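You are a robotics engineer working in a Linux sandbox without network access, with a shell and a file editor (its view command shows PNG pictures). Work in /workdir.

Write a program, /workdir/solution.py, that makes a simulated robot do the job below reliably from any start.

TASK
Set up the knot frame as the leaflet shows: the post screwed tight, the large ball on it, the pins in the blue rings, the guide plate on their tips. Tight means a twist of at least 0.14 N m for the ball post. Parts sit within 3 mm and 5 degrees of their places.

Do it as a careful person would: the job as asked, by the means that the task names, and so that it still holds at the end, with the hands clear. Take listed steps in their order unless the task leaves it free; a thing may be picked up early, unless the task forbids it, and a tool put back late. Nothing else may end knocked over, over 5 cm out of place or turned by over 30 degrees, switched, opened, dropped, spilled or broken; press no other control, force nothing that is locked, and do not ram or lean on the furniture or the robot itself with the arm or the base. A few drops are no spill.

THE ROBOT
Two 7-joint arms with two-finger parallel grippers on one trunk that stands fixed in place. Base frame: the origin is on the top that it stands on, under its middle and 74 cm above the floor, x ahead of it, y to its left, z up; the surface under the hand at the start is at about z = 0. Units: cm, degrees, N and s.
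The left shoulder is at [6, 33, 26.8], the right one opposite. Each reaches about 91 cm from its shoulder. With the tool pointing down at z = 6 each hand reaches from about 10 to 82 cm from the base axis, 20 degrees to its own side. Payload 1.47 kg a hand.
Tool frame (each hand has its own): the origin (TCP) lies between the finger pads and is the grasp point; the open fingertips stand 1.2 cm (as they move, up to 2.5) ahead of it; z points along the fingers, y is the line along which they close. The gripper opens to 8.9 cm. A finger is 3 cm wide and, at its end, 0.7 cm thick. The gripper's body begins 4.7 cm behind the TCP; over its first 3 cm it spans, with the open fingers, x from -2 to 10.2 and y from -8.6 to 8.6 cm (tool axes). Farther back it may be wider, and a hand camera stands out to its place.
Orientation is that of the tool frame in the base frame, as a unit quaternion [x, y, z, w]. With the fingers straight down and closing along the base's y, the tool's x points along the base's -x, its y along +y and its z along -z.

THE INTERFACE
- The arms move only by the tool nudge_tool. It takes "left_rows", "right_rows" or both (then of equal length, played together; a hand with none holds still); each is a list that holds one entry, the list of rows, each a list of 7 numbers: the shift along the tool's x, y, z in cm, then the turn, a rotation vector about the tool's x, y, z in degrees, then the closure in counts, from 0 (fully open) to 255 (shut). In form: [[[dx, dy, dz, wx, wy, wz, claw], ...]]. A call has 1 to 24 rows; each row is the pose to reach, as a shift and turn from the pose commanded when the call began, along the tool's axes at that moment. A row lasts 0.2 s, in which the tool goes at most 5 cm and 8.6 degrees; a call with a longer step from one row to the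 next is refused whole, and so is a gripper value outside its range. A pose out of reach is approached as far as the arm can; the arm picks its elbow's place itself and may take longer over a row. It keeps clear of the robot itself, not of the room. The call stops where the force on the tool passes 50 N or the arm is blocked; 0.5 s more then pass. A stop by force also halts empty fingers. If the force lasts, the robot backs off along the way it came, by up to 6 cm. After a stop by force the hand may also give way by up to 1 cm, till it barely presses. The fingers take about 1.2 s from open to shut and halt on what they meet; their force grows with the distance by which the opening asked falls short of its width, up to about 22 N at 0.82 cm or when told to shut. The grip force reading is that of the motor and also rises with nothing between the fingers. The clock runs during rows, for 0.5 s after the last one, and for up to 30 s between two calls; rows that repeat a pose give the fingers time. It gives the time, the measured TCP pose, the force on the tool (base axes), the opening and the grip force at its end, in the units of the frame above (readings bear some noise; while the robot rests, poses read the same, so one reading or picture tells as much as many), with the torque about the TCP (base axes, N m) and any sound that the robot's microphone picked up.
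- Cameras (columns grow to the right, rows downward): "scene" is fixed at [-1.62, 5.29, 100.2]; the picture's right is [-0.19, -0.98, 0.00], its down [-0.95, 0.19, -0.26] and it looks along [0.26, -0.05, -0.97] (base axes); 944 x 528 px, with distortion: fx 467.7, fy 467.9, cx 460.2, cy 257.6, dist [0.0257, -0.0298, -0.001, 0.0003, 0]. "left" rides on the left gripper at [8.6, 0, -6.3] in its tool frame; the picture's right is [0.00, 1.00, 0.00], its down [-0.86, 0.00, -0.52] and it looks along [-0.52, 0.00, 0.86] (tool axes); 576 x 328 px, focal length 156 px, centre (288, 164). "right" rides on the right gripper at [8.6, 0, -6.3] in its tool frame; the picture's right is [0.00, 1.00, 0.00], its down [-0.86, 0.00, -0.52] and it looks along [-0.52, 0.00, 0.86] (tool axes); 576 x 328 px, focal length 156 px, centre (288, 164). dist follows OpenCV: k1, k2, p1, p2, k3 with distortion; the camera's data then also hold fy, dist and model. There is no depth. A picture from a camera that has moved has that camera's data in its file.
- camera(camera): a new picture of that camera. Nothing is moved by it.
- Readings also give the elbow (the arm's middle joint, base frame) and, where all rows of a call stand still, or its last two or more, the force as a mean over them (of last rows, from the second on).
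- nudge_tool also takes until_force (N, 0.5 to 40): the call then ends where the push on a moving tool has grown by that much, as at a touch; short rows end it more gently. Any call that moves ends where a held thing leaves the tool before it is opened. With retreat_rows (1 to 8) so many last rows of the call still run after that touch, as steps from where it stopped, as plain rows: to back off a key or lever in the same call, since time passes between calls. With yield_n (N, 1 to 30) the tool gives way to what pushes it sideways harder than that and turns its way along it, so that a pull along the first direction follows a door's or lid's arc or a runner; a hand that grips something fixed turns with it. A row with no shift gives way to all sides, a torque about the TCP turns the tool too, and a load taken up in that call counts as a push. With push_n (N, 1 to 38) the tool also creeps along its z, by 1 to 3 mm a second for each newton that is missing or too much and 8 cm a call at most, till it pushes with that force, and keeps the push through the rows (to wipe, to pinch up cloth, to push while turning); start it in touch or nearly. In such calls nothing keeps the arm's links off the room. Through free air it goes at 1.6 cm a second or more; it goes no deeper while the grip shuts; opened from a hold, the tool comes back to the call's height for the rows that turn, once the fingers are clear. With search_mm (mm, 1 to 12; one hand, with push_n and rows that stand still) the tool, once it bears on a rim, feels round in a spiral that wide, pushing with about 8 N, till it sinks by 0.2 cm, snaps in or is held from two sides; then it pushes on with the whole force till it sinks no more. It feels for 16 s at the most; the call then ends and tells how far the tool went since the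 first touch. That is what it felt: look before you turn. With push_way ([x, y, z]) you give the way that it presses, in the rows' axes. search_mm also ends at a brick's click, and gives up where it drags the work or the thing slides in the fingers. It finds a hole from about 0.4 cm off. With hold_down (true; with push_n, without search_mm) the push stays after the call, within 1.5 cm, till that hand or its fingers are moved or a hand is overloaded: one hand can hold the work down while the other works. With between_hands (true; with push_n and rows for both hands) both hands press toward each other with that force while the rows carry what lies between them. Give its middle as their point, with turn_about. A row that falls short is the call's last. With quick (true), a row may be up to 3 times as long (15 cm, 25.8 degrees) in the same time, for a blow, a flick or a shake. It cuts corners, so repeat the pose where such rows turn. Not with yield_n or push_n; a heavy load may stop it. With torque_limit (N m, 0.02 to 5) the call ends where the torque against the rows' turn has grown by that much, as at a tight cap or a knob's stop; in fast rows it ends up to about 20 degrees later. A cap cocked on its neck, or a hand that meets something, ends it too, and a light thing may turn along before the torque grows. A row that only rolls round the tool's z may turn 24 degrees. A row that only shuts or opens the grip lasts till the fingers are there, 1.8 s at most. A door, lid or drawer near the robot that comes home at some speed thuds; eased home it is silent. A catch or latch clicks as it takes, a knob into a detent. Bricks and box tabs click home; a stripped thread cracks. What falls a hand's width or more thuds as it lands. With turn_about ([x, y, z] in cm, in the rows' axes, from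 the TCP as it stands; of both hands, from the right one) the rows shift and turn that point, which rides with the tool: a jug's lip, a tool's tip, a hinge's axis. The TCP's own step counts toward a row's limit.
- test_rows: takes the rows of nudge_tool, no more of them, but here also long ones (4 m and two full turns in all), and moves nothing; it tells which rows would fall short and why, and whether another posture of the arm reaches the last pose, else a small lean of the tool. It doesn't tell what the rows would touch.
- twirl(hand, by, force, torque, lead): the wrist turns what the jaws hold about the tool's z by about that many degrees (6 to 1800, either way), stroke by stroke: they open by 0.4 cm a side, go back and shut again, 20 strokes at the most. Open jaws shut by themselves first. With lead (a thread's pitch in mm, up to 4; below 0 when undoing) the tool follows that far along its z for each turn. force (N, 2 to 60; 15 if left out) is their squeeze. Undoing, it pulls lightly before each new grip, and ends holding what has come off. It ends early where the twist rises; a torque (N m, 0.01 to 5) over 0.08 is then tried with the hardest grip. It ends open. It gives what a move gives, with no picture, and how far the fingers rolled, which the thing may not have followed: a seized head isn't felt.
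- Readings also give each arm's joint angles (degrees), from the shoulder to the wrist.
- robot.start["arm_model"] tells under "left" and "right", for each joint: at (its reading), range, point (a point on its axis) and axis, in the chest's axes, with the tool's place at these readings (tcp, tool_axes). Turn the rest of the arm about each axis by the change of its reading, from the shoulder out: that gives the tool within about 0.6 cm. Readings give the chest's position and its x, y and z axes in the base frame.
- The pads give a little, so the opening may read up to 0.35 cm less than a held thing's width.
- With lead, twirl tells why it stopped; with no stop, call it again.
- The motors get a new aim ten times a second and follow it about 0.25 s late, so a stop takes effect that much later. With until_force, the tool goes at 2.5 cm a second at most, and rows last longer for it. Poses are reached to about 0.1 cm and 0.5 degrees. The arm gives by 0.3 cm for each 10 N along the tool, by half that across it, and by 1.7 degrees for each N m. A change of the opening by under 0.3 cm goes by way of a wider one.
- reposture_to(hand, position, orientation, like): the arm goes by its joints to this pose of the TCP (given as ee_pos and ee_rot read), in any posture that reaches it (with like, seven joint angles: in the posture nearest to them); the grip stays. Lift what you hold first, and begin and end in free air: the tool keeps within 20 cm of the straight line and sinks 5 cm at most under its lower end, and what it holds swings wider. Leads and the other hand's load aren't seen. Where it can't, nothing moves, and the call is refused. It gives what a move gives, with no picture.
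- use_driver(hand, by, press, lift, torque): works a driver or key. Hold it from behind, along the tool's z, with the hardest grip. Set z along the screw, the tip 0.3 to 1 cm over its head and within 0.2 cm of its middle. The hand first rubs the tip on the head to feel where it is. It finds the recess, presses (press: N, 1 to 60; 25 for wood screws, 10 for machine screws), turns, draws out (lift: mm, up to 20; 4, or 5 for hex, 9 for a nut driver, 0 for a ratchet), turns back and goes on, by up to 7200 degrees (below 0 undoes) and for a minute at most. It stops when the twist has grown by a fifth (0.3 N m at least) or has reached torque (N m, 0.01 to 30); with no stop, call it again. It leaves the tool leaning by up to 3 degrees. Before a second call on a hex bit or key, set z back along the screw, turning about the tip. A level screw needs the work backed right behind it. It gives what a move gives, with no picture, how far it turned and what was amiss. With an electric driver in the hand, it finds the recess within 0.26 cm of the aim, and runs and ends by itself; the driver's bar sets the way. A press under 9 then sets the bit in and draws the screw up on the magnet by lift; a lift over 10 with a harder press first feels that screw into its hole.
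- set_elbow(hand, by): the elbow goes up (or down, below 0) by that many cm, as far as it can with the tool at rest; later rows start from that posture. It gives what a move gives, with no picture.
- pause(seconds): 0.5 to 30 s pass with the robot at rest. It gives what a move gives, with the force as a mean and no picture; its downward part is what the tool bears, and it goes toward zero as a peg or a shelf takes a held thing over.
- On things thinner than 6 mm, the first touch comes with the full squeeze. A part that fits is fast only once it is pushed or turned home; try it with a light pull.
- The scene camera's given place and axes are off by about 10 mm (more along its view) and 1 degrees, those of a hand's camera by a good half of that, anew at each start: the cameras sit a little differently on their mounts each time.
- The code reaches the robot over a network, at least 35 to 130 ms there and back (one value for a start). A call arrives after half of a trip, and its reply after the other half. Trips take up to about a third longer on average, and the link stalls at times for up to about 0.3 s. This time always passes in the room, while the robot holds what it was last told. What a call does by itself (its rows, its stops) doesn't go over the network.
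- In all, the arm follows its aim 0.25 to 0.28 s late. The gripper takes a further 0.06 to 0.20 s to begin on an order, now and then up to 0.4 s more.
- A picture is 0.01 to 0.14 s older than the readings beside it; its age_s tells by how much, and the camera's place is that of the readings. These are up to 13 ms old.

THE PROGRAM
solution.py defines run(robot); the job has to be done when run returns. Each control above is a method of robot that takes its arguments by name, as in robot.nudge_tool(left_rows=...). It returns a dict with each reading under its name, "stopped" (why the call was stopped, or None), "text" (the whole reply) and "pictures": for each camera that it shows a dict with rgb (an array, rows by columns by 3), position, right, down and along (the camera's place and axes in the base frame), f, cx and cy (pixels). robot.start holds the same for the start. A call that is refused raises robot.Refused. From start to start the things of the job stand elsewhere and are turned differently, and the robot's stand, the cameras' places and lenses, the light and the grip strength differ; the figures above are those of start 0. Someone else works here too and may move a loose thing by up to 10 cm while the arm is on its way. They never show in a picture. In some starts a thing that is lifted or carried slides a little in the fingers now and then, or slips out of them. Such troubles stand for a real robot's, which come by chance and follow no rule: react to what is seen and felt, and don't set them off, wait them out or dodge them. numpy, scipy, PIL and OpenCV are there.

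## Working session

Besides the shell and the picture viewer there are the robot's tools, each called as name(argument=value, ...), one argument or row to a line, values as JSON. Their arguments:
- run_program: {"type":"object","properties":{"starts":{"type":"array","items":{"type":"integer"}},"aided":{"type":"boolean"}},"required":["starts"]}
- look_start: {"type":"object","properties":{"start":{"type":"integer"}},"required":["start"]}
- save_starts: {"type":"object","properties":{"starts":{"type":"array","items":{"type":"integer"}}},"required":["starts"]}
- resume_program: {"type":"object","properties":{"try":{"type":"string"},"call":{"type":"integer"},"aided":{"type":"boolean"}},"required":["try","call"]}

Start 0 reads:
t: 0.0
left_ee_pos: [44.32, 13.33, 27.7]
left_ee_rot: [0.0, 1.0, 0.0, 0.0]
left_ft_force: [0.5, -0.9, -0.3]
left_wrist_torque: [-0.02, -0.03, 0.0]
left_finger_gap: 8.9
left_grip_force: 0.1
left_joint angles: [42.7, -9.3, -14.5, 118.5, -2.5, 70.5, -150.7]
left_elbow: [6.88, 34.1, 56.3]
right_ee_pos: [46.09, -34.14, 28.12]
right_ee_rot: [0.0, 1.0, 0.0, 0.0]
right_ft_force: [1.5, 0.0, 0.0]
right_wrist_torque: [-0.02, -0.02, 0.02]
right_finger_gap: 8.87
right_grip_force: 0.0
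right_joint angles: [68.5, -31.9, -57.0, 122.2, -27.0, 78.0, -158.1]
right_elbow: [5.13, -46.67, 52.9]
chest position: [-0.01, 0.01, 26.79]
chest axes: [[1.0, 0.0004, 0.0], [-0.0004, 1.0, 0.0], [0.0, 0.0, 1.0]]
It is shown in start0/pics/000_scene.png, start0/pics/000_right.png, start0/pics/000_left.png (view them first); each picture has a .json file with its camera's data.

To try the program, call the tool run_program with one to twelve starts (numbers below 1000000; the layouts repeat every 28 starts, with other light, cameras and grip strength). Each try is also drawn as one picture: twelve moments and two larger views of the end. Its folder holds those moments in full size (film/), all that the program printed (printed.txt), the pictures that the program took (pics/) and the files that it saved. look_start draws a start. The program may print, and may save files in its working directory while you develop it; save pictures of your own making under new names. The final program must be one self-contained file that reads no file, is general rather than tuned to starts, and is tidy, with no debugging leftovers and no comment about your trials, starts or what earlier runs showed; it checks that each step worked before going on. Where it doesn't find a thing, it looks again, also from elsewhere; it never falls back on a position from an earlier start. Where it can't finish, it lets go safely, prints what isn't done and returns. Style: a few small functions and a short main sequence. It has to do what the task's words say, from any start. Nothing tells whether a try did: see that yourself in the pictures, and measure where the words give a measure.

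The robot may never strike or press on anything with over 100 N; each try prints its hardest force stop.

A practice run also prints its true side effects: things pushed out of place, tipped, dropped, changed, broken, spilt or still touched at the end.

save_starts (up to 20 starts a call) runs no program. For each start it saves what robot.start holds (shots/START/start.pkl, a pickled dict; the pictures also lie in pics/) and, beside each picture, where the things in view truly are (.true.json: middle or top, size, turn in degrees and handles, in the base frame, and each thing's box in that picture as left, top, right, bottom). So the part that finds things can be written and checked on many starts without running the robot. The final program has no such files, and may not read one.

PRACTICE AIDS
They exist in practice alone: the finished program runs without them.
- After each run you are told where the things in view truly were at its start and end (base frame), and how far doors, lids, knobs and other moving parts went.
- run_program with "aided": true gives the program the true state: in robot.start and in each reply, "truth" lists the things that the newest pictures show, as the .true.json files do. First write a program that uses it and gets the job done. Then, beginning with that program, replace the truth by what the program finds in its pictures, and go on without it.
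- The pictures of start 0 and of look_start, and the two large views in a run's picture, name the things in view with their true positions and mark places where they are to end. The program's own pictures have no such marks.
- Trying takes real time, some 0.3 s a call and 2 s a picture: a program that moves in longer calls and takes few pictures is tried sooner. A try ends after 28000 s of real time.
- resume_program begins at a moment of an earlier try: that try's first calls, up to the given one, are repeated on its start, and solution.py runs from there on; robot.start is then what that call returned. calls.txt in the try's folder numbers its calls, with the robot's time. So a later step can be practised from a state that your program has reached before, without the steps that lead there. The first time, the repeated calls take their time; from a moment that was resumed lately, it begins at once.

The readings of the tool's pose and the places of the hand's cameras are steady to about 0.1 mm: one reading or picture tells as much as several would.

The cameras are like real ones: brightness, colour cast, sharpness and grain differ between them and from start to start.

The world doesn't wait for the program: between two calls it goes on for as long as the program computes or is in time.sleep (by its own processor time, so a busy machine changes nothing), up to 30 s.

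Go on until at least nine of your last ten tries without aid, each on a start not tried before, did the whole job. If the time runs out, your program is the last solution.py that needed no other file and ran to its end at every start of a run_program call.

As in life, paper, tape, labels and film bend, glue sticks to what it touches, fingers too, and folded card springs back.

```bash
cd /workdir; ls -laR . | head -50; cat start0/pics/*.json; nproc; free -g; python3 -c "import cv2, scipy, numpy; print(cv2.__version__, scipy.__version__, numpy.__version__)"; python3 --version
```

```text
.:
total 16
drwxr-xr-x  4 agent agent 4096 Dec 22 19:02 .
drwxr-xr-x 22 root  root  4096 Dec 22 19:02 ..
drwxr-xr-x  2 agent agent 4096 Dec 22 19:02 pics
drwxr-xr-x  3 agent agent 4096 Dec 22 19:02 start0

./pics:
total 8
drwxr-xr-x 2 agent agent 4096 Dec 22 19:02 .
drwxr-xr-x 4 agent agent 4096 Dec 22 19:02 ..

./start0:
total 12
drwxr-xr-x 3 agent agent 4096 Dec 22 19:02 .
drwxr-xr-x 4 agent agent 4096 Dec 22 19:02 ..
drwxr-xr-x 2 agent agent 4096 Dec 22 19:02 pics

./start0/pics:
total 1156
drwxr-xr-x 2 agent agent   4096 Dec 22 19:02 .
drwxr-xr-x 3 agent agent   4096 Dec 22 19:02 ..
-rw-r--r-- 1 agent agent    190 Jan  1  1970 000_left.json
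-rw-r--r-- 1 agent agent 290672 Jan  1  1970 000_left.png
-rw-r--r-- 1 agent agent    194 Jan  1  1970 000_right.json
-rw-r--r-- 1 agent agent 235252 Jan  1  1970 000_right.png
-rw-r--r-- 1 agent agent    273 Jan  1  1970 000_scene.json
-rw-r--r-- 1 agent agent 634757 Jan  1  1970 000_scene.png
{"position": [35.69, 13.29, 33.99], "right": [-0.0011, 1.0, -0.0006], "down": [0.8561, 0.0012, 0.5169], "along": [0.5169, 0.0, -0.8561], "f": 156.2, "cx": 288.0, "cy": 164.0, "age_s": 0.016}{"position": [37.45, -34.08, 34.45], "right": [-0.0006, 1.0, -0.001], "down": [0.8561, 0.0011, 0.5169], "along": [0.5169, -0.0005, -0.8561], "f": 156.2, "cx": 288.0, "cy": 164.0, "age_s": 0.013}{"position": [-1.62, 5.29, 100.2], "right": [-0.1924, -0.9813, 0.0], "down": [-0.9475, 0.1857, -0.2604], "along": [0.2556, -0.0501, -0.9655], "f": 467.7, "cx": 460.2, "cy": 257.6, "fy": 467.9, "dist": [0.0257, -0.0298, -0.001, 0.0003, 0], "model": "radial", "age_s": 0.097}2
               total        used        free      shared  buff/cache   available
Mem:               3           0           3           0           0           3
Swap:              0           0           0
4.12.0 1.16.1 2.3.5
Python 3.13.15
```

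View /workdir/start0/pics/000_scene.png

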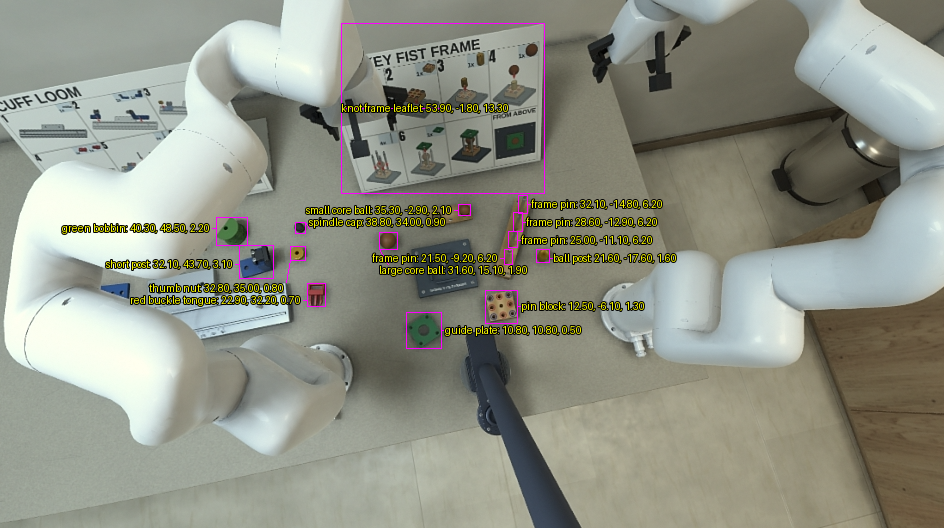

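View /workdir/start0/pics/000_left.png

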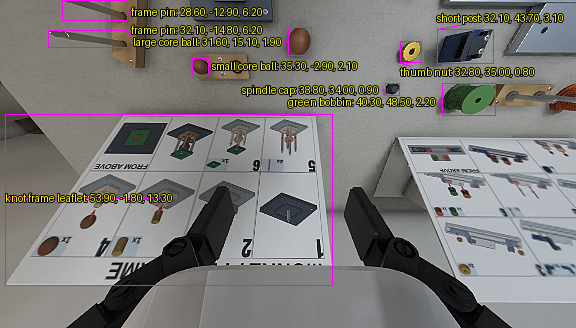

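View /workdir/start0/pics/000_right.png

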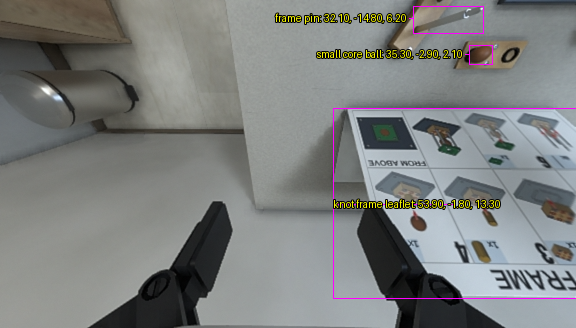

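save_starts(
  starts=[0,1,2,3,4,5,6,7,8,9,10,11,12,13],
)

```text
shots/0: start.pkl, pics/000_scene.true.json, pics/000_right.true.json, pics/000_left.true.json
shots/1: start.pkl, pics/000_scene.true.json, pics/000_right.true.json, pics/000_left.true.json
shots/2: start.pkl, pics/000_scene.true.json, pics/000_right.true.json, pics/000_left.true.json
shots/3: start.pkl, pics/000_scene.true.json, pics/000_right.true.json, pics/000_left.true.json
shots/4: start.pkl, pics/000_scene.true.json, pics/000_right.true.json, pics/000_left.true.json
shots/5: start.pkl, pics/000_scene.true.json, pics/000_right.true.json, pics/000_left.true.json
shots/6: start.pkl, pics/000_scene.true.json, pics/000_right.true.json, pics/000_left.true.json
shots/7: start.pkl, pics/000_scene.true.json, pics/000_right.true.json, pics/000_left.true.json
shots/8: start.pkl, pics/000_scene.true.json, pics/000_right.true.json, pics/000_left.true.json
shots/9: start.pkl, pics/000_scene.true.json, pics/000_right.true.json, pics/000_left.true.json
shots/10: start.pkl, pics/000_scene.true.json, pics/000_right.true.json, pics/000_left.true.json
shots/11: start.pkl, pics/000_scene.true.json, pics/000_right.true.json, pics/000_left.true.json
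shots/12: start.pkl, pics/000_scene.true.json, pics/000_right.true.json, pics/000_left.true.json
shots/13: start.pkl, pics/000_scene.true.json, pics/000_right.true.json, pics/000_left.true.json
```

```bash
cd /workdir; ls shots/0 shots/0/pics; cat shots/0/pics/000_scene.true.json; echo; python3 -c "
import pickle
d=pickle.load(open('shots/0/start.pkl','rb'))
for k,v in d.items():
    if k=='pictures':
        for c,p in v.items(): print(c,{a:(b.shape if a=='rgb' else b) for a,b in p.items()})
    else: print(k,v)
"
```

```text
shots/0:
pics
start.pkl

shots/0/pics:
000_left.json
000_left.png
000_left.true.json
000_right.json
000_right.png
000_right.true.json
000_scene.json
000_scene.png
000_scene.true.json
{"time_s": 0.0, "things": [{"name": "pin block", "centre": [12.5, -6.1, 1.3], "size": [5.6, 5.6, 2.5], "yaw": 179.0, "tilt": 0, "foot_top_z": [0.0, 2.5], "box": [485, 290, 517, 323]}, {"name": "large core ball", "centre": [31.6, 15.1, 1.9], "size": [3.8, 3.8, 3.8], "yaw": 17.0, "tilt": 0, "foot_top_z": [0.0, 3.8], "box": [379, 232, 397, 249]}, {"name": "frame pin", "centre": [21.5, -9.2, 6.2], "size": [0.8, 0.8, 11.5], "yaw": 90.0, "tilt": 0, "foot_top_z": [0.4, 11.9], "box": [504, 249, 512, 264]}, {"name": "frame pin", "centre": [25.0, -11.1, 6.2], "size": [0.8, 0.8, 11.5], "yaw": 90.0, "tilt": 0, "foot_top_z": [0.4, 11.9], "box": [508, 231, 517, 247]}, {"name": "frame pin", "centre": [28.6, -12.9, 6.2], "size": [0.8, 0.8, 11.5], "yaw": 90.0, "tilt": 0, "foot_top_z": [0.4, 11.9], "box": [513, 212, 522, 231]}, {"name": "frame pin", "centre": [32.1, -14.8, 6.2], "size": [0.8, 0.8, 11.5], "yaw": 90.0, "tilt": 0, "foot_top_z": [0.4, 11.9], "box": [518, 195, 527, 213]}, {"name": "guide plate", "centre": [10.8, 10.8, 0.5], "size": [5.4, 5.4, 1.0], "yaw": 112.0, "tilt": 0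, "foot_top_z": [0.0, 1.0], "box": [406, 312, 441, 348]}, {"name": "ball post", "centre": [21.6, -17.6, 1.6], "size": [2.2, 2.2, 3.2], "yaw": -79.0, "tilt": 0, "foot_top_z": [0.0, 3.2], "box": [536, 249, 549, 262]}, {"name": "knot frame leaflet", "centre": [53.9, -1.8, 13.3], "size": [42.0, 19.3, 26.5], "yaw": -90.0, "tilt": 0, "foot_top_z": [0.0, 26.5], "box": [341, 23, 544, 193]}, {"name": "small core ball", "centre": [35.3, -2.9, 2.1], "size": [2.5, 2.5, 2.5], "yaw": 90.0, "tilt": 0, "foot_top_z": [0.8, 3.3], "box": [458, 204, 470, 215]}, {"name": "spindle cap", "centre": [38.8, 34.0, 0.9], "size": [2.0, 2.0, 1.8], "yaw": -90.0, "tilt": 0, "foot_top_z": [0.0, 1.8], "box": [295, 222, 305, 233]}, {"name": "thumb nut", "centre": [32.8, 35.0, 0.8], "size": [3.0, 3.0, 1.5], "yaw": -90.0, "tilt": 0, "foot_top_z": [0.0, 1.5], "box": [290, 246, 305, 260]}, {"name": "red buckle tongue", "centre": [22.9, 32.2, 0.7], "size": [1.3, 3.4, 5.0], "yaw": -10.0, "tilt": 90, "foot_top_z": [0.0, 1.3], "box": [307, 283, 325, 306]}, {"name": "short post", "centre": [32.1, 43.7, 3.1], "size": [6.1, 4.0, 7.9], "yaw": 96.0, "tilt": 90, "foot_top_z": [0.0, 6.1], "box": [239, 245, 273, 278]}, {"name": "green bobbin", "centre": [40.3, 48.5, 2.2], "size": [5.2, 5.2, 4.4], "yaw": 90.0, "tilt": 0, "foot_top_z": [0.0, 4.4], "box": [216, 217, 247, 245]}]}
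stopped None
text t: 0.0
left_ee_pos: [44.32, 13.33, 27.7]
left_ee_rot: [0.0, 1.0, 0.0, 0.0]
left_ft_force: [0.5, -0.9, -0.3]
left_wrist_torque: [-0.02, -0.03, 0.0]
left_finger_gap: 8.9
left_grip_force: 0.1
left_joint angles: [42.7, -9.3, -14.5, 118.5, -2.5, 70.5, -150.7]
left_elbow: [6.88, 34.1, 56.3]
right_ee_pos: [46.09, -34.14, 28.12]
right_ee_rot: [0.0, 1.0, 0.0, 0.0]
right_ft_force: [1.5, 0.0, 0.0]
right_wrist_torque: [-0.02, -0.02, 0.02]
right_finger_gap: 8.87
right_grip_force: 0.0
right_joint angles: [68.5, -31.9, -57.0, 122.2, -27.0, 78.0, -158.1]
right_elbow: [5.13, -46.67, 52.9]
chest position: [-0.01, 0.01, 26.79]
chest axes: [[1.0, 0.0004, 0.0], [-0.0004, 1.0, 0.0], [0.0, 0.0, 1.0]]
t 0.0
left_ee_pos [44.32, 13.33, 27.7]
left_ee_rot [0.0, 1.0, 0.0, 0.0]
left_ft_force [0.5, -0.9, -0.3]
left_wrist_torque [-0.02, -0.03, 0.0]
left_finger_gap 8.9
left_grip_force 0.1
left_joint angles [42.7, -9.3, -14.5, 118.5, -2.5, 70.5, -150.7]
left_elbow [6.88, 34.1, 56.3]
right_ee_pos [46.09, -34.14, 28.12]
right_ee_rot [0.0, 1.0, 0.0, 0.0]
right_ft_force [1.5, 0.0, 0.0]
right_wrist_torque [-0.02, -0.02, 0.02]
right_finger_gap 8.87
right_grip_force 0.0
right_joint angles [68.5, -31.9, -57.0, 122.2, -27.0, 78.0, -158.1]
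right_elbow [5.13, -46.67, 52.9]
chest position [-0.01, 0.01, 26.79]
chest axes [[1.0, 0.0004, 0.0], [-0.0004, 1.0, 0.0], [0.0, 0.0, 1.0]]
scene {'position': array([ -1.62,   5.29, 100.2 ]), 'right': array([-0.1924, -0.9813,  0.    ]), 'down': array([-0.9475,  0.1857, -0.2604]), 'along': array([ 0.2556, -0.0501, -0.9655]), 'f': 467.7, 'cx': 460.2, 'cy': 257.6, 'fy': 467.9, 'dist': array([ 0.0257, -0.0298, -0.001 ,  0.0003,  0.    ]), 'model': 'radial', 'age_s': 0.097, 'rgb': (528, 944, 3)}
right {'position': array([ 37.45, -34.08,  34.45]), 'right': array([-6.e-04,  1.e+00, -1.e-03]), 'down': array([0.8561, 0.0011, 0.5169]), 'along': array([ 5.169e-01, -5.000e-04, -8.561e-01]), 'f': 156.2, 'cx': 288.0, 'cy': 164.0, 'age_s': 0.013, 'rgb': (328, 576, 3)}
left {'position': array([35.69, 13.29, 33.99]), 'right': array([-1.1e-03,  1.0e+00, -6.0e-04]), 'down': array([0.8561, 0.0012, 0.5169]), 'along': array([ 0.5169,  0.    , -0.8561]), 'f': 156.2, 'cx': 288.0, 'cy': 164.0, 'age_s': 0.016, 'rgb': (328, 576, 3)}
arm_model {'left': {'at': [42.7, -9.3, -14.48, 118.55, -2.45, 70.49, -150.75], 'range': [[-175.0, 175.0], [-116.0, 118.0], [-175.0, 175.0], [-3.0, 181.0], [-175.0, 175.0], [-95.0, 178.0], [-175.0, 175.0]], 'point': [[6.0, 33.0, 0.0], [6.0, 33.0, 0.0], [2.52, 36.21, 28.92], [7.1, 33.77, 29.74], [37.69, 17.04, 25.59], [37.69, 17.04, 25.59], [44.32, 13.33, 15.89]], 'axis': [[0.0, 0.0, -1.0], [0.6781, 0.7349, 0.0], [0.1188, -0.1096, -0.9868], [0.4753, 0.8789, -0.0404], [-0.8225, 0.4602, 0.3341], [0.4882, 0.8727, -0.0001], [0.0001, 0.0, 1.0]], 'slides': [False, False, False, False, False, False, False], 'tcp': [44.32, 13.33, 0.91], 'tool_axes': [[-1.0, -0.0005, 0.0001], [-0.0005, 1.0, 0.0], [-0.0001, 0.0, -1.0]]}, 'right': {'at': [68.47, -31.9, -57.03, 122.17, -26.96, 77.96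, -158.11], 'range': [[-175.0, 175.0], [-116.0, 118.0], [-175.0, 175.0], [-3.0, 181.0], [-175.0, 175.0], [-95.0, 178.0], [-175.0, 175.0]], 'point': [[6.0, -33.0, 0.0], [6.0, -33.0, 0.0], [0.32, -47.4, 24.88], [5.31, -46.76, 26.39], [39.03, -36.99, 26.0], [39.03, -36.99, 26.0], [46.08, -34.15, 16.3]], 'axis': [[0.0, 0.0, 1.0], [-0.9302, 0.367, 0.0], [-0.1939, -0.4915, 0.849], [-0.2448, 0.8623, 0.4433], [0.9074, 0.3648, -0.2086], [-0.3731, 0.9278, -0.0001], [0.0001, -0.0001, -1.0]], 'slides': [False, False, False, False, False, False, False], 'tcp': [46.09, -34.16, 1.32], 'tool_axes': [[-1.0, -0.0003, -0.0001], [-0.0003, 1.0, -0.0001], [0.0001, -0.0001, -1.0]]}}
```

View /workdir/shots/0/pics/000_scene.png

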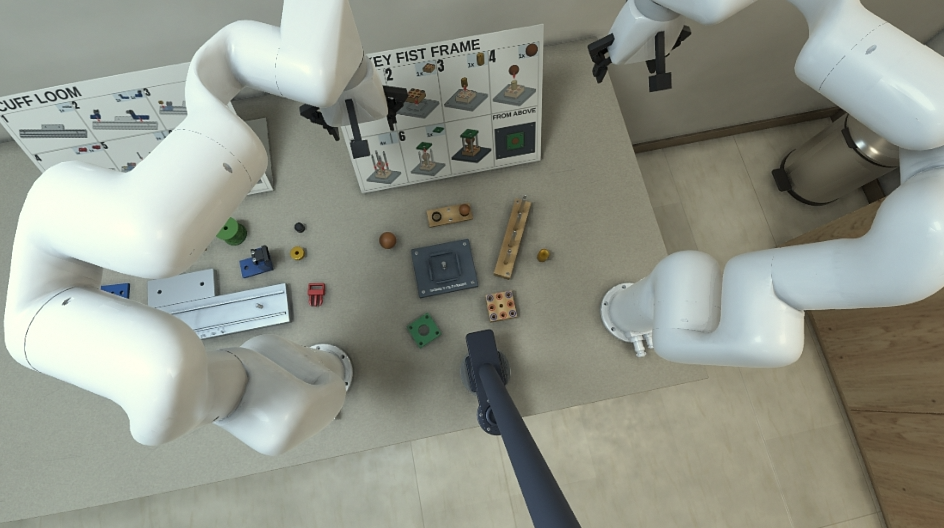

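```bash
cd /workdir; mkdir -p v; cat > tools_view.py <<'E'
import sys, cv2, numpy as np
def crop(path, x0,y0,x1,y1,s,out):
    im=cv2.imread(path)[y0:y1,x0:x1]
    cv2.imwrite(out,cv2.resize(im,None,fx=s,fy=s,interpolation=cv2.INTER_CUBIC))
if __name__=='__main__':
    a=sys.argv
    crop(a[1],*map(int,a[2:6]),float(a[6]),a[7])
E
python3 tools_view.py shots/0/pics/000_scene.png 330 15 580 360 3.5 v/a.png
python3 - <<'E'
import cv2, numpy as np
ims=[cv2.resize(cv2.imread(f'/workdir/shots/{i}/pics/000_scene.png'),None,fx=0.66,fy=0.66,interpolation=cv2.INTER_AREA) for i in range(1,13)]
cv2.imwrite('/workdir/v/b.png',np.vstack([np.hstack(ims[i*3:i*3+3]) for i in range(4)]))
E
python3 - <<'E'
import json
for i in range(14):
    d=json.load(open(f'/workdir/shots/{i}/pics/000_scene.true.json'))
    print(i)
    for t in d['things']:
        print('   ',t['name'],t['centre'],t['size'],t['yaw'],t['tilt'])
E
```

```text
0
    pin block [12.5, -6.1, 1.3] [5.6, 5.6, 2.5] 179.0 0
    large core ball [31.6, 15.1, 1.9] [3.8, 3.8, 3.8] 17.0 0
    frame pin [21.5, -9.2, 6.2] [0.8, 0.8, 11.5] 90.0 0
    frame pin [25.0, -11.1, 6.2] [0.8, 0.8, 11.5] 90.0 0
    frame pin [28.6, -12.9, 6.2] [0.8, 0.8, 11.5] 90.0 0
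    frame pin [32.1, -14.8, 6.2] [0.8, 0.8, 11.5] 90.0 0
    guide plate [10.8, 10.8, 0.5] [5.4, 5.4, 1.0] 112.0 0
    ball post [21.6, -17.6, 1.6] [2.2, 2.2, 3.2] -79.0 0
    knot frame leaflet [53.9, -1.8, 13.3] [42.0, 19.3, 26.5] -90.0 0
    small core ball [35.3, -2.9, 2.1] [2.5, 2.5, 2.5] 90.0 0
    spindle cap [38.8, 34.0, 0.9] [2.0, 2.0, 1.8] -90.0 0
    thumb nut [32.8, 35.0, 0.8] [3.0, 3.0, 1.5] -90.0 0
    red buckle tongue [22.9, 32.2, 0.7] [1.3, 3.4, 5.0] -10.0 90
    short post [32.1, 43.7, 3.1] [6.1, 4.0, 7.9] 96.0 90
    green bobbin [40.3, 48.5, 2.2] [5.2, 5.2, 4.4] 90.0 0
1
    pin block [20.1, 18.4, 1.3] [5.6, 5.6, 2.5] -73.0 0
    large core ball [33.0, 5.5, 1.9] [3.8, 3.8, 3.8] -119.0 0
    frame pin [21.5, -14.2, 6.2] [0.8, 0.8, 11.5] 90.0 0
    frame pin [25.0, -16.1, 6.2] [0.8, 0.8, 11.5] 90.0 0
    frame pin [28.6, -17.9, 6.2] [0.8, 0.8, 11.5] 90.0 0
    frame pin [32.1, -19.8, 6.2] [0.8, 0.8, 11.5] 90.0 0
    guide plate [31.2, 14.0, 0.5] [5.4, 5.4, 1.0] -3.0 0
    ball post [24.7, -27.3, 1.6] [2.2, 2.2, 3.2] -91.0 0
    knot frame leaflet [52.7, -6.9, 13.3] [42.0, 19.3, 26.5] -87.0 0
    small core ball [35.3, -7.9, 2.1] [2.5, 2.5, 2.5] 90.0 0
    spindle cap [38.8, 29.0, 0.9] [2.0, 2.0, 1.8] -90.0 0
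    thumb nut [32.8, 30.0, 0.8] [3.0, 3.0, 1.5] -90.0 0
    red buckle tongue [22.9, 27.2, 0.7] [1.3, 3.4, 5.0] -10.0 90
    short post [32.1, 38.6, 3.1] [6.1, 4.0, 7.9] 96.0 90
    green bobbin [40.3, 43.5, 2.2] [5.2, 5.2, 4.4] 90.0 0
2
    pin block [29.4, 7.9, 1.3] [5.6, 5.6, 2.5] 156.0 0
    large core ball [28.3, 17.4, 1.9] [3.8, 3.8, 3.8] -135.0 0
    frame pin [21.5, -19.2, 6.2] [0.8, 0.8, 11.5] 90.0 0
    frame pin [25.0, -21.1, 6.2] [0.8, 0.8, 11.5] 90.0 0
    frame pin [28.6, -22.9, 6.2] [0.8, 0.8, 11.5] 90.0 0
    frame pin [32.1, -24.8, 6.2] [0.8, 0.8, 11.5] 90.0 0
    guide plate [15.6, 5.1, 0.5] [5.4, 5.4, 1.0] -180.0 0
    ball post [30.5, -15.8, 1.6] [2.2, 2.2, 3.2] -23.0 0
    knot frame leaflet [56.0, -11.0, 13.3] [42.0, 19.3, 26.5] -99.0 0
    small core ball [35.3, -12.9, 2.1] [2.5, 2.5, 2.5] 90.0 0
    spindle cap [38.8, 24.0, 0.9] [2.0, 2.0, 1.8] -90.0 0
    thumb nut [32.8, 25.0, 0.8] [3.0, 3.0, 1.5] -90.0 0
    red buckle tongue [22.9, 22.2, 0.7] [1.3, 3.4, 5.0] -10.0 90
    short post [32.1, 33.7, 3.1] [6.1, 4.0, 7.9] 96.0 90
    green bobbin [40.3, 38.5, 2.2] [5.2, 5.2, 4.4] 90.0 0
3
    pin block [37.2, 19.8, 1.3] [5.6, 5.6, 2.5] -88.0 0
    large core ball [15.5, 29.5, 1.9] [3.8, 3.8, 3.8] -168.0 0
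    frame pin [26.5, -9.2, 6.2] [0.8, 0.8, 11.5] 90.0 0
    frame pin [30.0, -11.0, 6.2] [0.8, 0.8, 11.5] 90.0 0
    frame pin [33.6, -12.9, 6.2] [0.8, 0.8, 11.5] 90.0 0
    frame pin [37.1, -14.8, 6.2] [0.8, 0.8, 11.5] 90.0 0
    guide plate [17.2, 17.3, 0.5] [5.4, 5.4, 1.0] 117.0 0
    ball post [30.4, 14.8, 1.6] [2.2, 2.2, 3.2] 10.0 0
    spindle cap [43.8, 34.0, 0.9] [2.0, 2.0, 1.8] -90.0 0
    thumb nut [37.8, 35.0, 0.8] [3.0, 3.0, 1.5] -90.0 0
    small core ball [40.3, -2.9, 2.1] [2.5, 2.5, 2.5] 90.0 0
    short post [37.1, 43.7, 3.1] [6.1, 4.0, 7.9] 96.0 90
    knot frame leaflet [56.0, 0.8, 13.3] [42.0, 19.3, 26.5] -96.0 0
    red buckle tongue [27.9, 32.2, 0.7] [1.3, 3.4, 5.0] -10.0 90
    green bobbin [45.3, 48.5, 2.2] [5.2, 5.2, 4.4] 90.0 0
    bobbin spindle [44.8, 57.4, 4.2] [1.8, 1.8, 7.5] 90.0 0
4
    pin block [34.1, 15.9, 1.3] [5.6, 5.6, 2.5] 123.0 0
    large core ball [37.5, -13.7, 1.9] [3.8, 3.8, 3.8] 95.0 0
    frame pin [21.5, -14.2, 6.2] [0.8, 0.8, 11.5] 90.0 0
    frame pin [25.0, -16.1, 6.2] [0.8, 0.8, 11.5] 90.0 0
    frame pin [28.6, -17.9, 6.2] [0.8, 0.8, 11.5] 90.0 0
    frame pin [32.1, -19.8, 6.2] [0.8, 0.8, 11.5] 90.0 0
    guide plate [11.0, -10.8, 0.5] [5.4, 5.4, 1.0] -39.0 0
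    ball post [24.7, 16.2, 1.6] [2.2, 2.2, 3.2] 42.0 0
    knot frame leaflet [53.1, -8.7, 13.3] [42.0, 19.3, 26.5] -93.0 0
    spindle cap [38.8, 29.0, 0.9] [2.0, 2.0, 1.8] -90.0 0
    small core ball [35.3, -7.9, 2.1] [2.5, 2.5, 2.5] 90.0 0
    thumb nut [32.8, 30.0, 0.8] [3.0, 3.0, 1.5] -90.0 0
    red buckle tongue [22.9, 27.2, 0.7] [1.3, 3.4, 5.0] -10.0 90
    short post [32.1, 38.7, 3.1] [6.1, 4.0, 7.9] 96.0 90
    green bobbin [40.3, 43.5, 2.2] [5.2, 5.2, 4.4] 90.0 0
5
    pin block [34.9, 12.3, 1.3] [5.6, 5.6, 2.5] -59.0 0
    large core ball [35.0, -15.5, 1.9] [3.8, 3.8, 3.8] -29.0 0
    frame pin [26.5, -19.2, 6.2] [0.8, 0.8, 11.5] 90.0 0
    frame pin [30.0, -21.0, 6.2] [0.8, 0.8, 11.5] 90.0 0
    frame pin [33.6, -22.9, 6.2] [0.8, 0.8, 11.5] 90.0 0
    frame pin [37.1, -24.8, 6.2] [0.8, 0.8, 11.5] 90.0 0
    guide plate [38.0, 1.8, 0.5] [5.4, 5.4, 1.0] 109.0 0
    ball post [45.8, -4.8, 1.6] [2.2, 2.2, 3.2] 173.0 0
    spindle cap [43.8, 24.0, 0.9] [2.0, 2.0, 1.8] -90.0 0
    knot frame leaflet [60.4, -4.5, 13.3] [42.0, 19.3, 26.5] -84.0 0
    thumb nut [37.8, 25.0, 0.8] [3.0, 3.0, 1.5] -90.0 0
    red buckle tongue [27.9, 22.2, 0.7] [1.3, 3.4, 5.0] -10.0 90
    short post [37.1, 33.7, 3.1] [6.1, 4.0, 7.9] 96.0 90
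    small core ball [40.3, -12.9, 2.1] [2.5, 2.5, 2.5] 90.0 0
    green bobbin [45.3, 38.5, 2.2] [5.2, 5.2, 4.4] 90.0 0
    bobbin spindle [44.8, 47.4, 4.2] [1.8, 1.8, 7.5] 90.0 0
6
    pin block [15.9, 4.9, 1.3] [5.6, 5.6, 2.5] 123.0 0
    large core ball [27.0, 10.8, 1.9] [3.8, 3.8, 3.8] 112.0 0
    frame pin [21.5, -24.2, 6.2] [0.8, 0.8, 11.5] 90.0 0
    frame pin [25.0, -26.1, 6.2] [0.8, 0.8, 11.5] 90.0 0
    frame pin [28.6, -27.9, 6.2] [0.8, 0.8, 11.5] 90.0 0
    frame pin [32.1, -29.8, 6.2] [0.8, 0.8, 11.5] 90.0 0
    guide plate [36.1, 2.3, 0.5] [5.4, 5.4, 1.0] 93.0 0
    ball post [12.6, -6.3, 1.6] [2.2, 2.2, 3.2] 15.0 0
    knot frame leaflet [53.7, -6.0, 13.3] [42.0, 19.3, 26.5] -95.0 0
    spindle cap [38.8, 19.0, 0.9] [2.0, 2.0, 1.8] -90.0 0
    small core ball [35.3, -17.9, 2.1] [2.5, 2.5, 2.5] 90.0 0
    thumb nut [32.8, 20.0, 0.8] [3.0, 3.0, 1.5] -90.0 0
    short post [32.1, 28.7, 3.1] [6.1, 4.0, 7.9] 96.0 90
    green bobbin [40.3, 33.5, 2.2] [5.2, 5.2, 4.4] 90.0 0
7
    pin block [28.4, 20.8, 1.3] [5.6, 5.6, 2.5] -113.0 0
    large core ball [33.4, -6.0, 1.9] [3.8, 3.8, 3.8] -110.0 0
    frame pin [26.5, -9.2, 6.2] [0.8, 0.8, 11.5] 90.0 0
    frame pin [30.0, -11.1, 6.2] [0.8, 0.8, 11.5] 90.0 0
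    frame pin [33.6, -12.9, 6.2] [0.8, 0.8, 11.5] 90.0 0
    frame pin [37.1, -14.8, 6.2] [0.8, 0.8, 11.5] 90.0 0
    guide plate [14.3, 22.9, 0.5] [5.4, 5.4, 1.0] -161.0 0
    ball post [17.7, -9.1, 1.6] [2.2, 2.2, 3.2] -14.0 0
    knot frame leaflet [55.9, 2.6, 13.3] [42.0, 19.3, 26.5] -96.0 0
    small core ball [40.3, -2.9, 2.1] [2.5, 2.5, 2.5] 90.0 0
    red buckle tongue [27.9, 32.2, 0.7] [1.3, 3.4, 5.0] -10.0 90
    thumb nut [37.8, 35.0, 0.8] [3.0, 3.0, 1.5] -90.0 0
    spindle cap [43.8, 34.0, 0.9] [2.0, 2.0, 1.8] -90.0 0
    short post [37.1, 43.6, 3.1] [6.1, 4.0, 7.9] 96.0 90
8
    pin block [17.5, 18.7, 1.3] [5.6, 5.6, 2.5] -30.0 0
    large core ball [15.2, 26.8, 1.9] [3.8, 3.8, 3.8] -70.0 0
    frame pin [21.5, -9.2, 6.2] [0.8, 0.8, 11.5] 90.0 0
    frame pin [25.0, -11.1, 6.2] [0.8, 0.8, 11.5] 90.0 0
    frame pin [28.6, -12.9, 6.2] [0.8, 0.8, 11.5] 90.0 0
    frame pin [32.1, -14.8, 6.2] [0.8, 0.8, 11.5] 90.0 0
    guide plate [34.5, 28.1, 0.5] [5.4, 5.4, 1.0] -81.0 0
    ball post [4.5, 8.8, 1.6] [2.2, 2.2, 3.2] -152.0 0
    spindle cap [38.8, 34.0, 0.9] [2.0, 2.0, 1.8] -90.0 0
    knot frame leaflet [51.7, -4.9, 13.3] [42.0, 19.3, 26.5] -101.0 0
    thumb nut [32.8, 35.0, 0.8] [3.0, 3.0, 1.5] -90.0 0
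    short post [32.1, 43.7, 3.1] [6.1, 4.0, 7.9] 96.0 90
    green bobbin [40.3, 48.5, 2.2] [5.2, 5.2, 4.4] 90.0 0
    small core ball [35.3, -2.9, 2.1] [2.5, 2.5, 2.5] 90.0 0
    red buckle tongue [22.9, 32.2, 0.7] [1.3, 3.4, 5.0] -10.0 90
    bobbin spindle [39.8, 57.4, 4.2] [1.8, 1.8, 7.5] 90.0 0
9
    pin block [17.8, -21.2, 1.3] [5.6, 5.6, 2.5] -162.0 0
    large core ball [26.7, -35.5, 1.9] [3.8, 3.8, 3.8] 162.0 0
    frame pin [26.5, -24.2, 6.2] [0.8, 0.8, 11.5] 90.0 0
    frame pin [30.0, -26.1, 6.2] [0.8, 0.8, 11.5] 90.0 0
    frame pin [33.6, -27.9, 6.2] [0.8, 0.8, 11.5] 90.0 0
    frame pin [37.1, -29.8, 6.2] [0.8, 0.8, 11.5] 90.0 0
    guide plate [42.2, 7.0, 0.5] [5.4, 5.4, 1.0] 76.0 0
    knot frame leaflet [58.6, -1.1, 13.3] [42.0, 19.3, 26.5] -89.0 0
    small core ball [40.3, -17.9, 2.1] [2.5, 2.5, 2.5] 90.0 0
    spindle cap [43.8, 19.0, 0.9] [2.0, 2.0, 1.8] -90.0 0
    thumb nut [37.8, 20.0, 0.8] [3.0, 3.0, 1.5] -90.0 0
    red buckle tongue [27.9, 17.2, 0.7] [1.3, 3.4, 5.0] -10.0 90
    short post [37.1, 28.6, 3.1] [6.1, 4.0, 7.9] 96.0 90
    green bobbin [45.3, 33.5, 2.2] [5.2, 5.2, 4.4] 90.0 0
10
    pin block [13.4, -2.2, 1.3] [5.6, 5.6, 2.5] 46.0 0
    large core ball [14.1, 9.0, 1.9] [3.8, 3.8, 3.8] 12.0 0
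    frame pin [26.5, -9.2, 6.2] [0.8, 0.8, 11.5] 90.0 0
    frame pin [30.0, -11.1, 6.2] [0.8, 0.8, 11.5] 90.0 0
    frame pin [33.6, -12.9, 6.2] [0.8, 0.8, 11.5] 90.0 0
    frame pin [37.1, -14.8, 6.2] [0.8, 0.8, 11.5] 90.0 0
    guide plate [36.7, 16.3, 0.5] [5.4, 5.4, 1.0] -162.0 0
    ball post [23.7, 15.3, 1.6] [2.2, 2.2, 3.2] 59.0 0
    spindle cap [43.8, 34.0, 0.9] [2.0, 2.0, 1.8] -90.0 0
    thumb nut [37.8, 35.0, 0.8] [3.0, 3.0, 1.5] -90.0 0
    knot frame leaflet [57.1, -5.2, 13.3] [42.0, 19.3, 26.5] -99.0 0
    small core ball [40.3, -2.9, 2.1] [2.5, 2.5, 2.5] 90.0 0
    red buckle tongue [27.9, 32.2, 0.7] [1.3, 3.4, 5.0] -10.0 90
    short post [37.1, 43.6, 3.1] [6.1, 4.0, 7.9] 96.0 90
    green bobbin [45.3, 48.5, 2.2] [5.2, 5.2, 4.4] 90.0 0
11
    pin block [15.1, 6.9, 1.3] [5.6, 5.6, 2.5] 50.0 0
    large core ball [41.7, -1.1, 1.9] [3.8, 3.8, 3.8] 175.0 0
    frame pin [26.5, -19.2, 6.2] [0.8, 0.8, 11.5] 90.0 0
    frame pin [30.0, -21.0, 6.2] [0.8, 0.8, 11.5] 90.0 0
    frame pin [33.6, -22.9, 6.2] [0.8, 0.8, 11.5] 90.0 0
    frame pin [37.1, -24.8, 6.2] [0.8, 0.8, 11.5] 90.0 0
    guide plate [34.3, 4.6, 0.5] [5.4, 5.4, 1.0] 60.0 0
    ball post [15.9, -2.0, 1.6] [2.2, 2.2, 3.2] -140.0 0
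    small core ball [40.3, -12.9, 2.1] [2.5, 2.5, 2.5] 90.0 0
    knot frame leaflet [58.9, -4.3, 13.3] [42.0, 19.3, 26.5] -80.0 0
    red buckle tongue [27.9, 22.2, 0.7] [1.3, 3.4, 5.0] -10.0 90
    thumb nut [37.8, 25.0, 0.8] [3.0, 3.0, 1.5] -90.0 0
    spindle cap [43.8, 24.0, 0.9] [2.0, 2.0, 1.8] -90.0 0
12
    pin block [19.2, -17.1, 1.3] [5.6, 5.6, 2.5] 71.0 0
    large core ball [38.1, -32.8, 1.9] [3.8, 3.8, 3.8] 73.0 0
    frame pin [26.5, -19.2, 6.2] [0.8, 0.8, 11.5] 90.0 0
    frame pin [30.0, -21.1, 6.2] [0.8, 0.8, 11.5] 90.0 0
    frame pin [33.6, -22.9, 6.2] [0.8, 0.8, 11.5] 90.0 0
    frame pin [37.1, -24.8, 6.2] [0.8, 0.8, 11.5] 90.0 0
    guide plate [28.8, 7.3, 0.5] [5.4, 5.4, 1.0] 5.0 0
    knot frame leaflet [58.1, -5.0, 13.3] [42.0, 19.3, 26.5] -89.0 0
    small core ball [40.3, -12.9, 2.1] [2.5, 2.5, 2.5] 90.0 0
    spindle cap [43.8, 24.0, 0.9] [2.0, 2.0, 1.8] -90.0 0
    thumb nut [37.8, 25.0, 0.8] [3.0, 3.0, 1.5] -90.0 0
    red buckle tongue [27.9, 22.2, 0.7] [1.3, 3.4, 5.0] -10.0 90
13
    pin block [20.5, 4.8, 1.3] [5.6, 5.6, 2.5] 1.0 0
    large core ball [40.1, -2.6, 1.9] [3.8, 3.8, 3.8] 163.0 0
    frame pin [26.5, -24.2, 6.2] [0.8, 0.8, 11.5] 90.0 0
    frame pin [30.0, -26.0, 6.2] [0.8, 0.8, 11.5] 90.0 0
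    frame pin [33.6, -27.9, 6.2] [0.8, 0.8, 11.5] 90.0 0
    frame pin [37.1, -29.8, 6.2] [0.8, 0.8, 11.5] 90.0 0
    guide plate [34.9, 7.7, 0.5] [5.4, 5.4, 1.0] 85.0 0
    ball post [31.2, 0.1, 1.6] [2.2, 2.2, 3.2] -58.0 0
    spindle cap [43.8, 19.0, 0.9] [2.0, 2.0, 1.8] -90.0 0
    thumb nut [37.8, 20.0, 0.8] [3.0, 3.0, 1.5] -90.0 0
    knot frame leaflet [60.2, -15.8, 13.3] [42.0, 19.3, 26.5] -105.0 0
    red buckle tongue [27.9, 17.2, 0.7] [1.3, 3.4, 5.0] -10.0 90
    small core ball [40.3, -17.9, 2.1] [2.5, 2.5, 2.5] 90.0 0
    short post [37.1, 28.7, 3.1] [6.1, 4.0, 7.9] 96.0 90
    green bobbin [45.3, 33.5, 2.2] [5.2, 5.2, 4.4] 90.0 0
```

View /workdir/v/a.png

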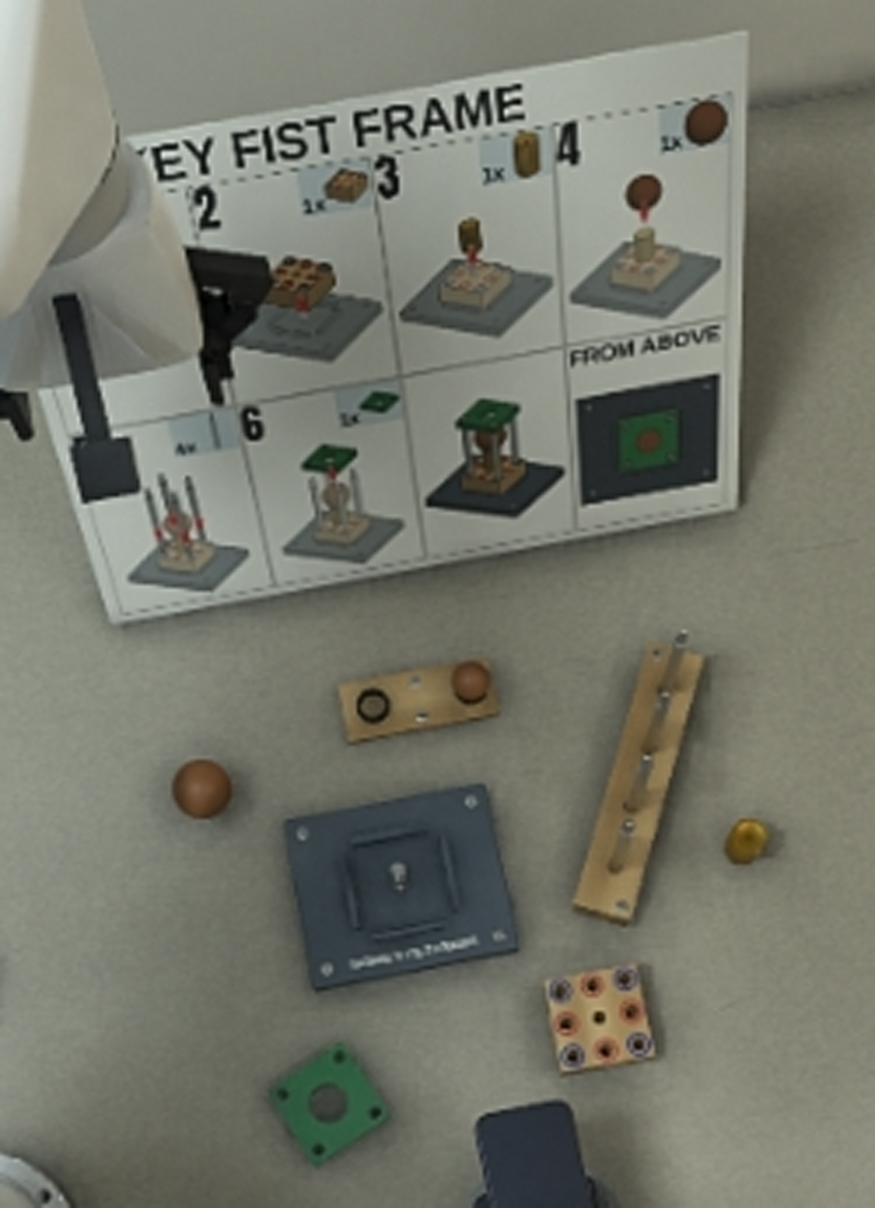

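View /workdir/v/b.png

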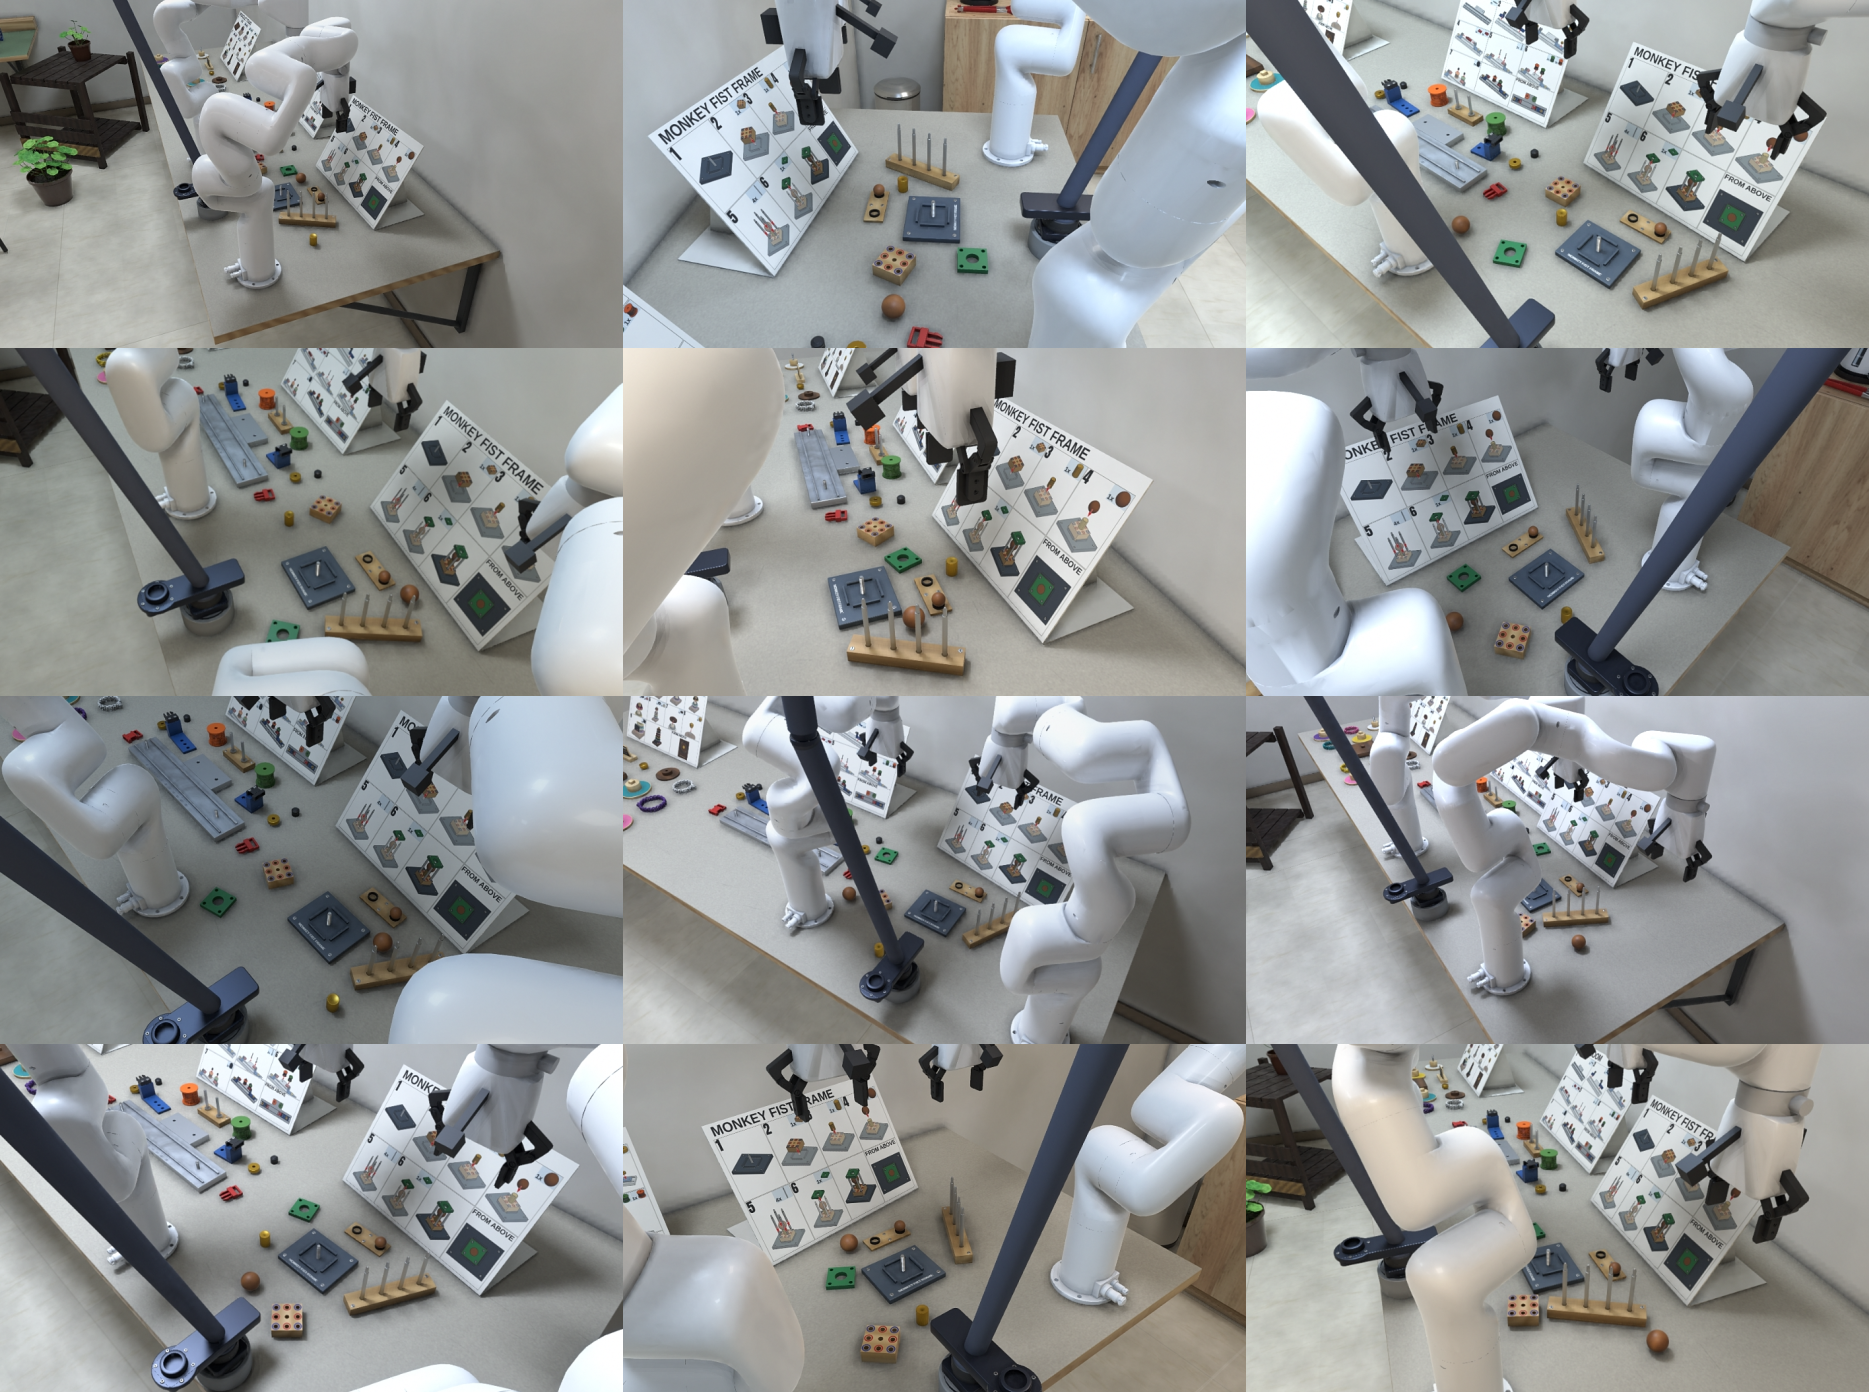

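```bash
cd /workdir; python3 tools_view.py shots/5/pics/000_scene.png 300 60 820 510 3 v/a.png; python3 tools_view.py shots/11/pics/000_scene.png 110 70 560 500 3 v/b.png
```

```text
(no output)
```

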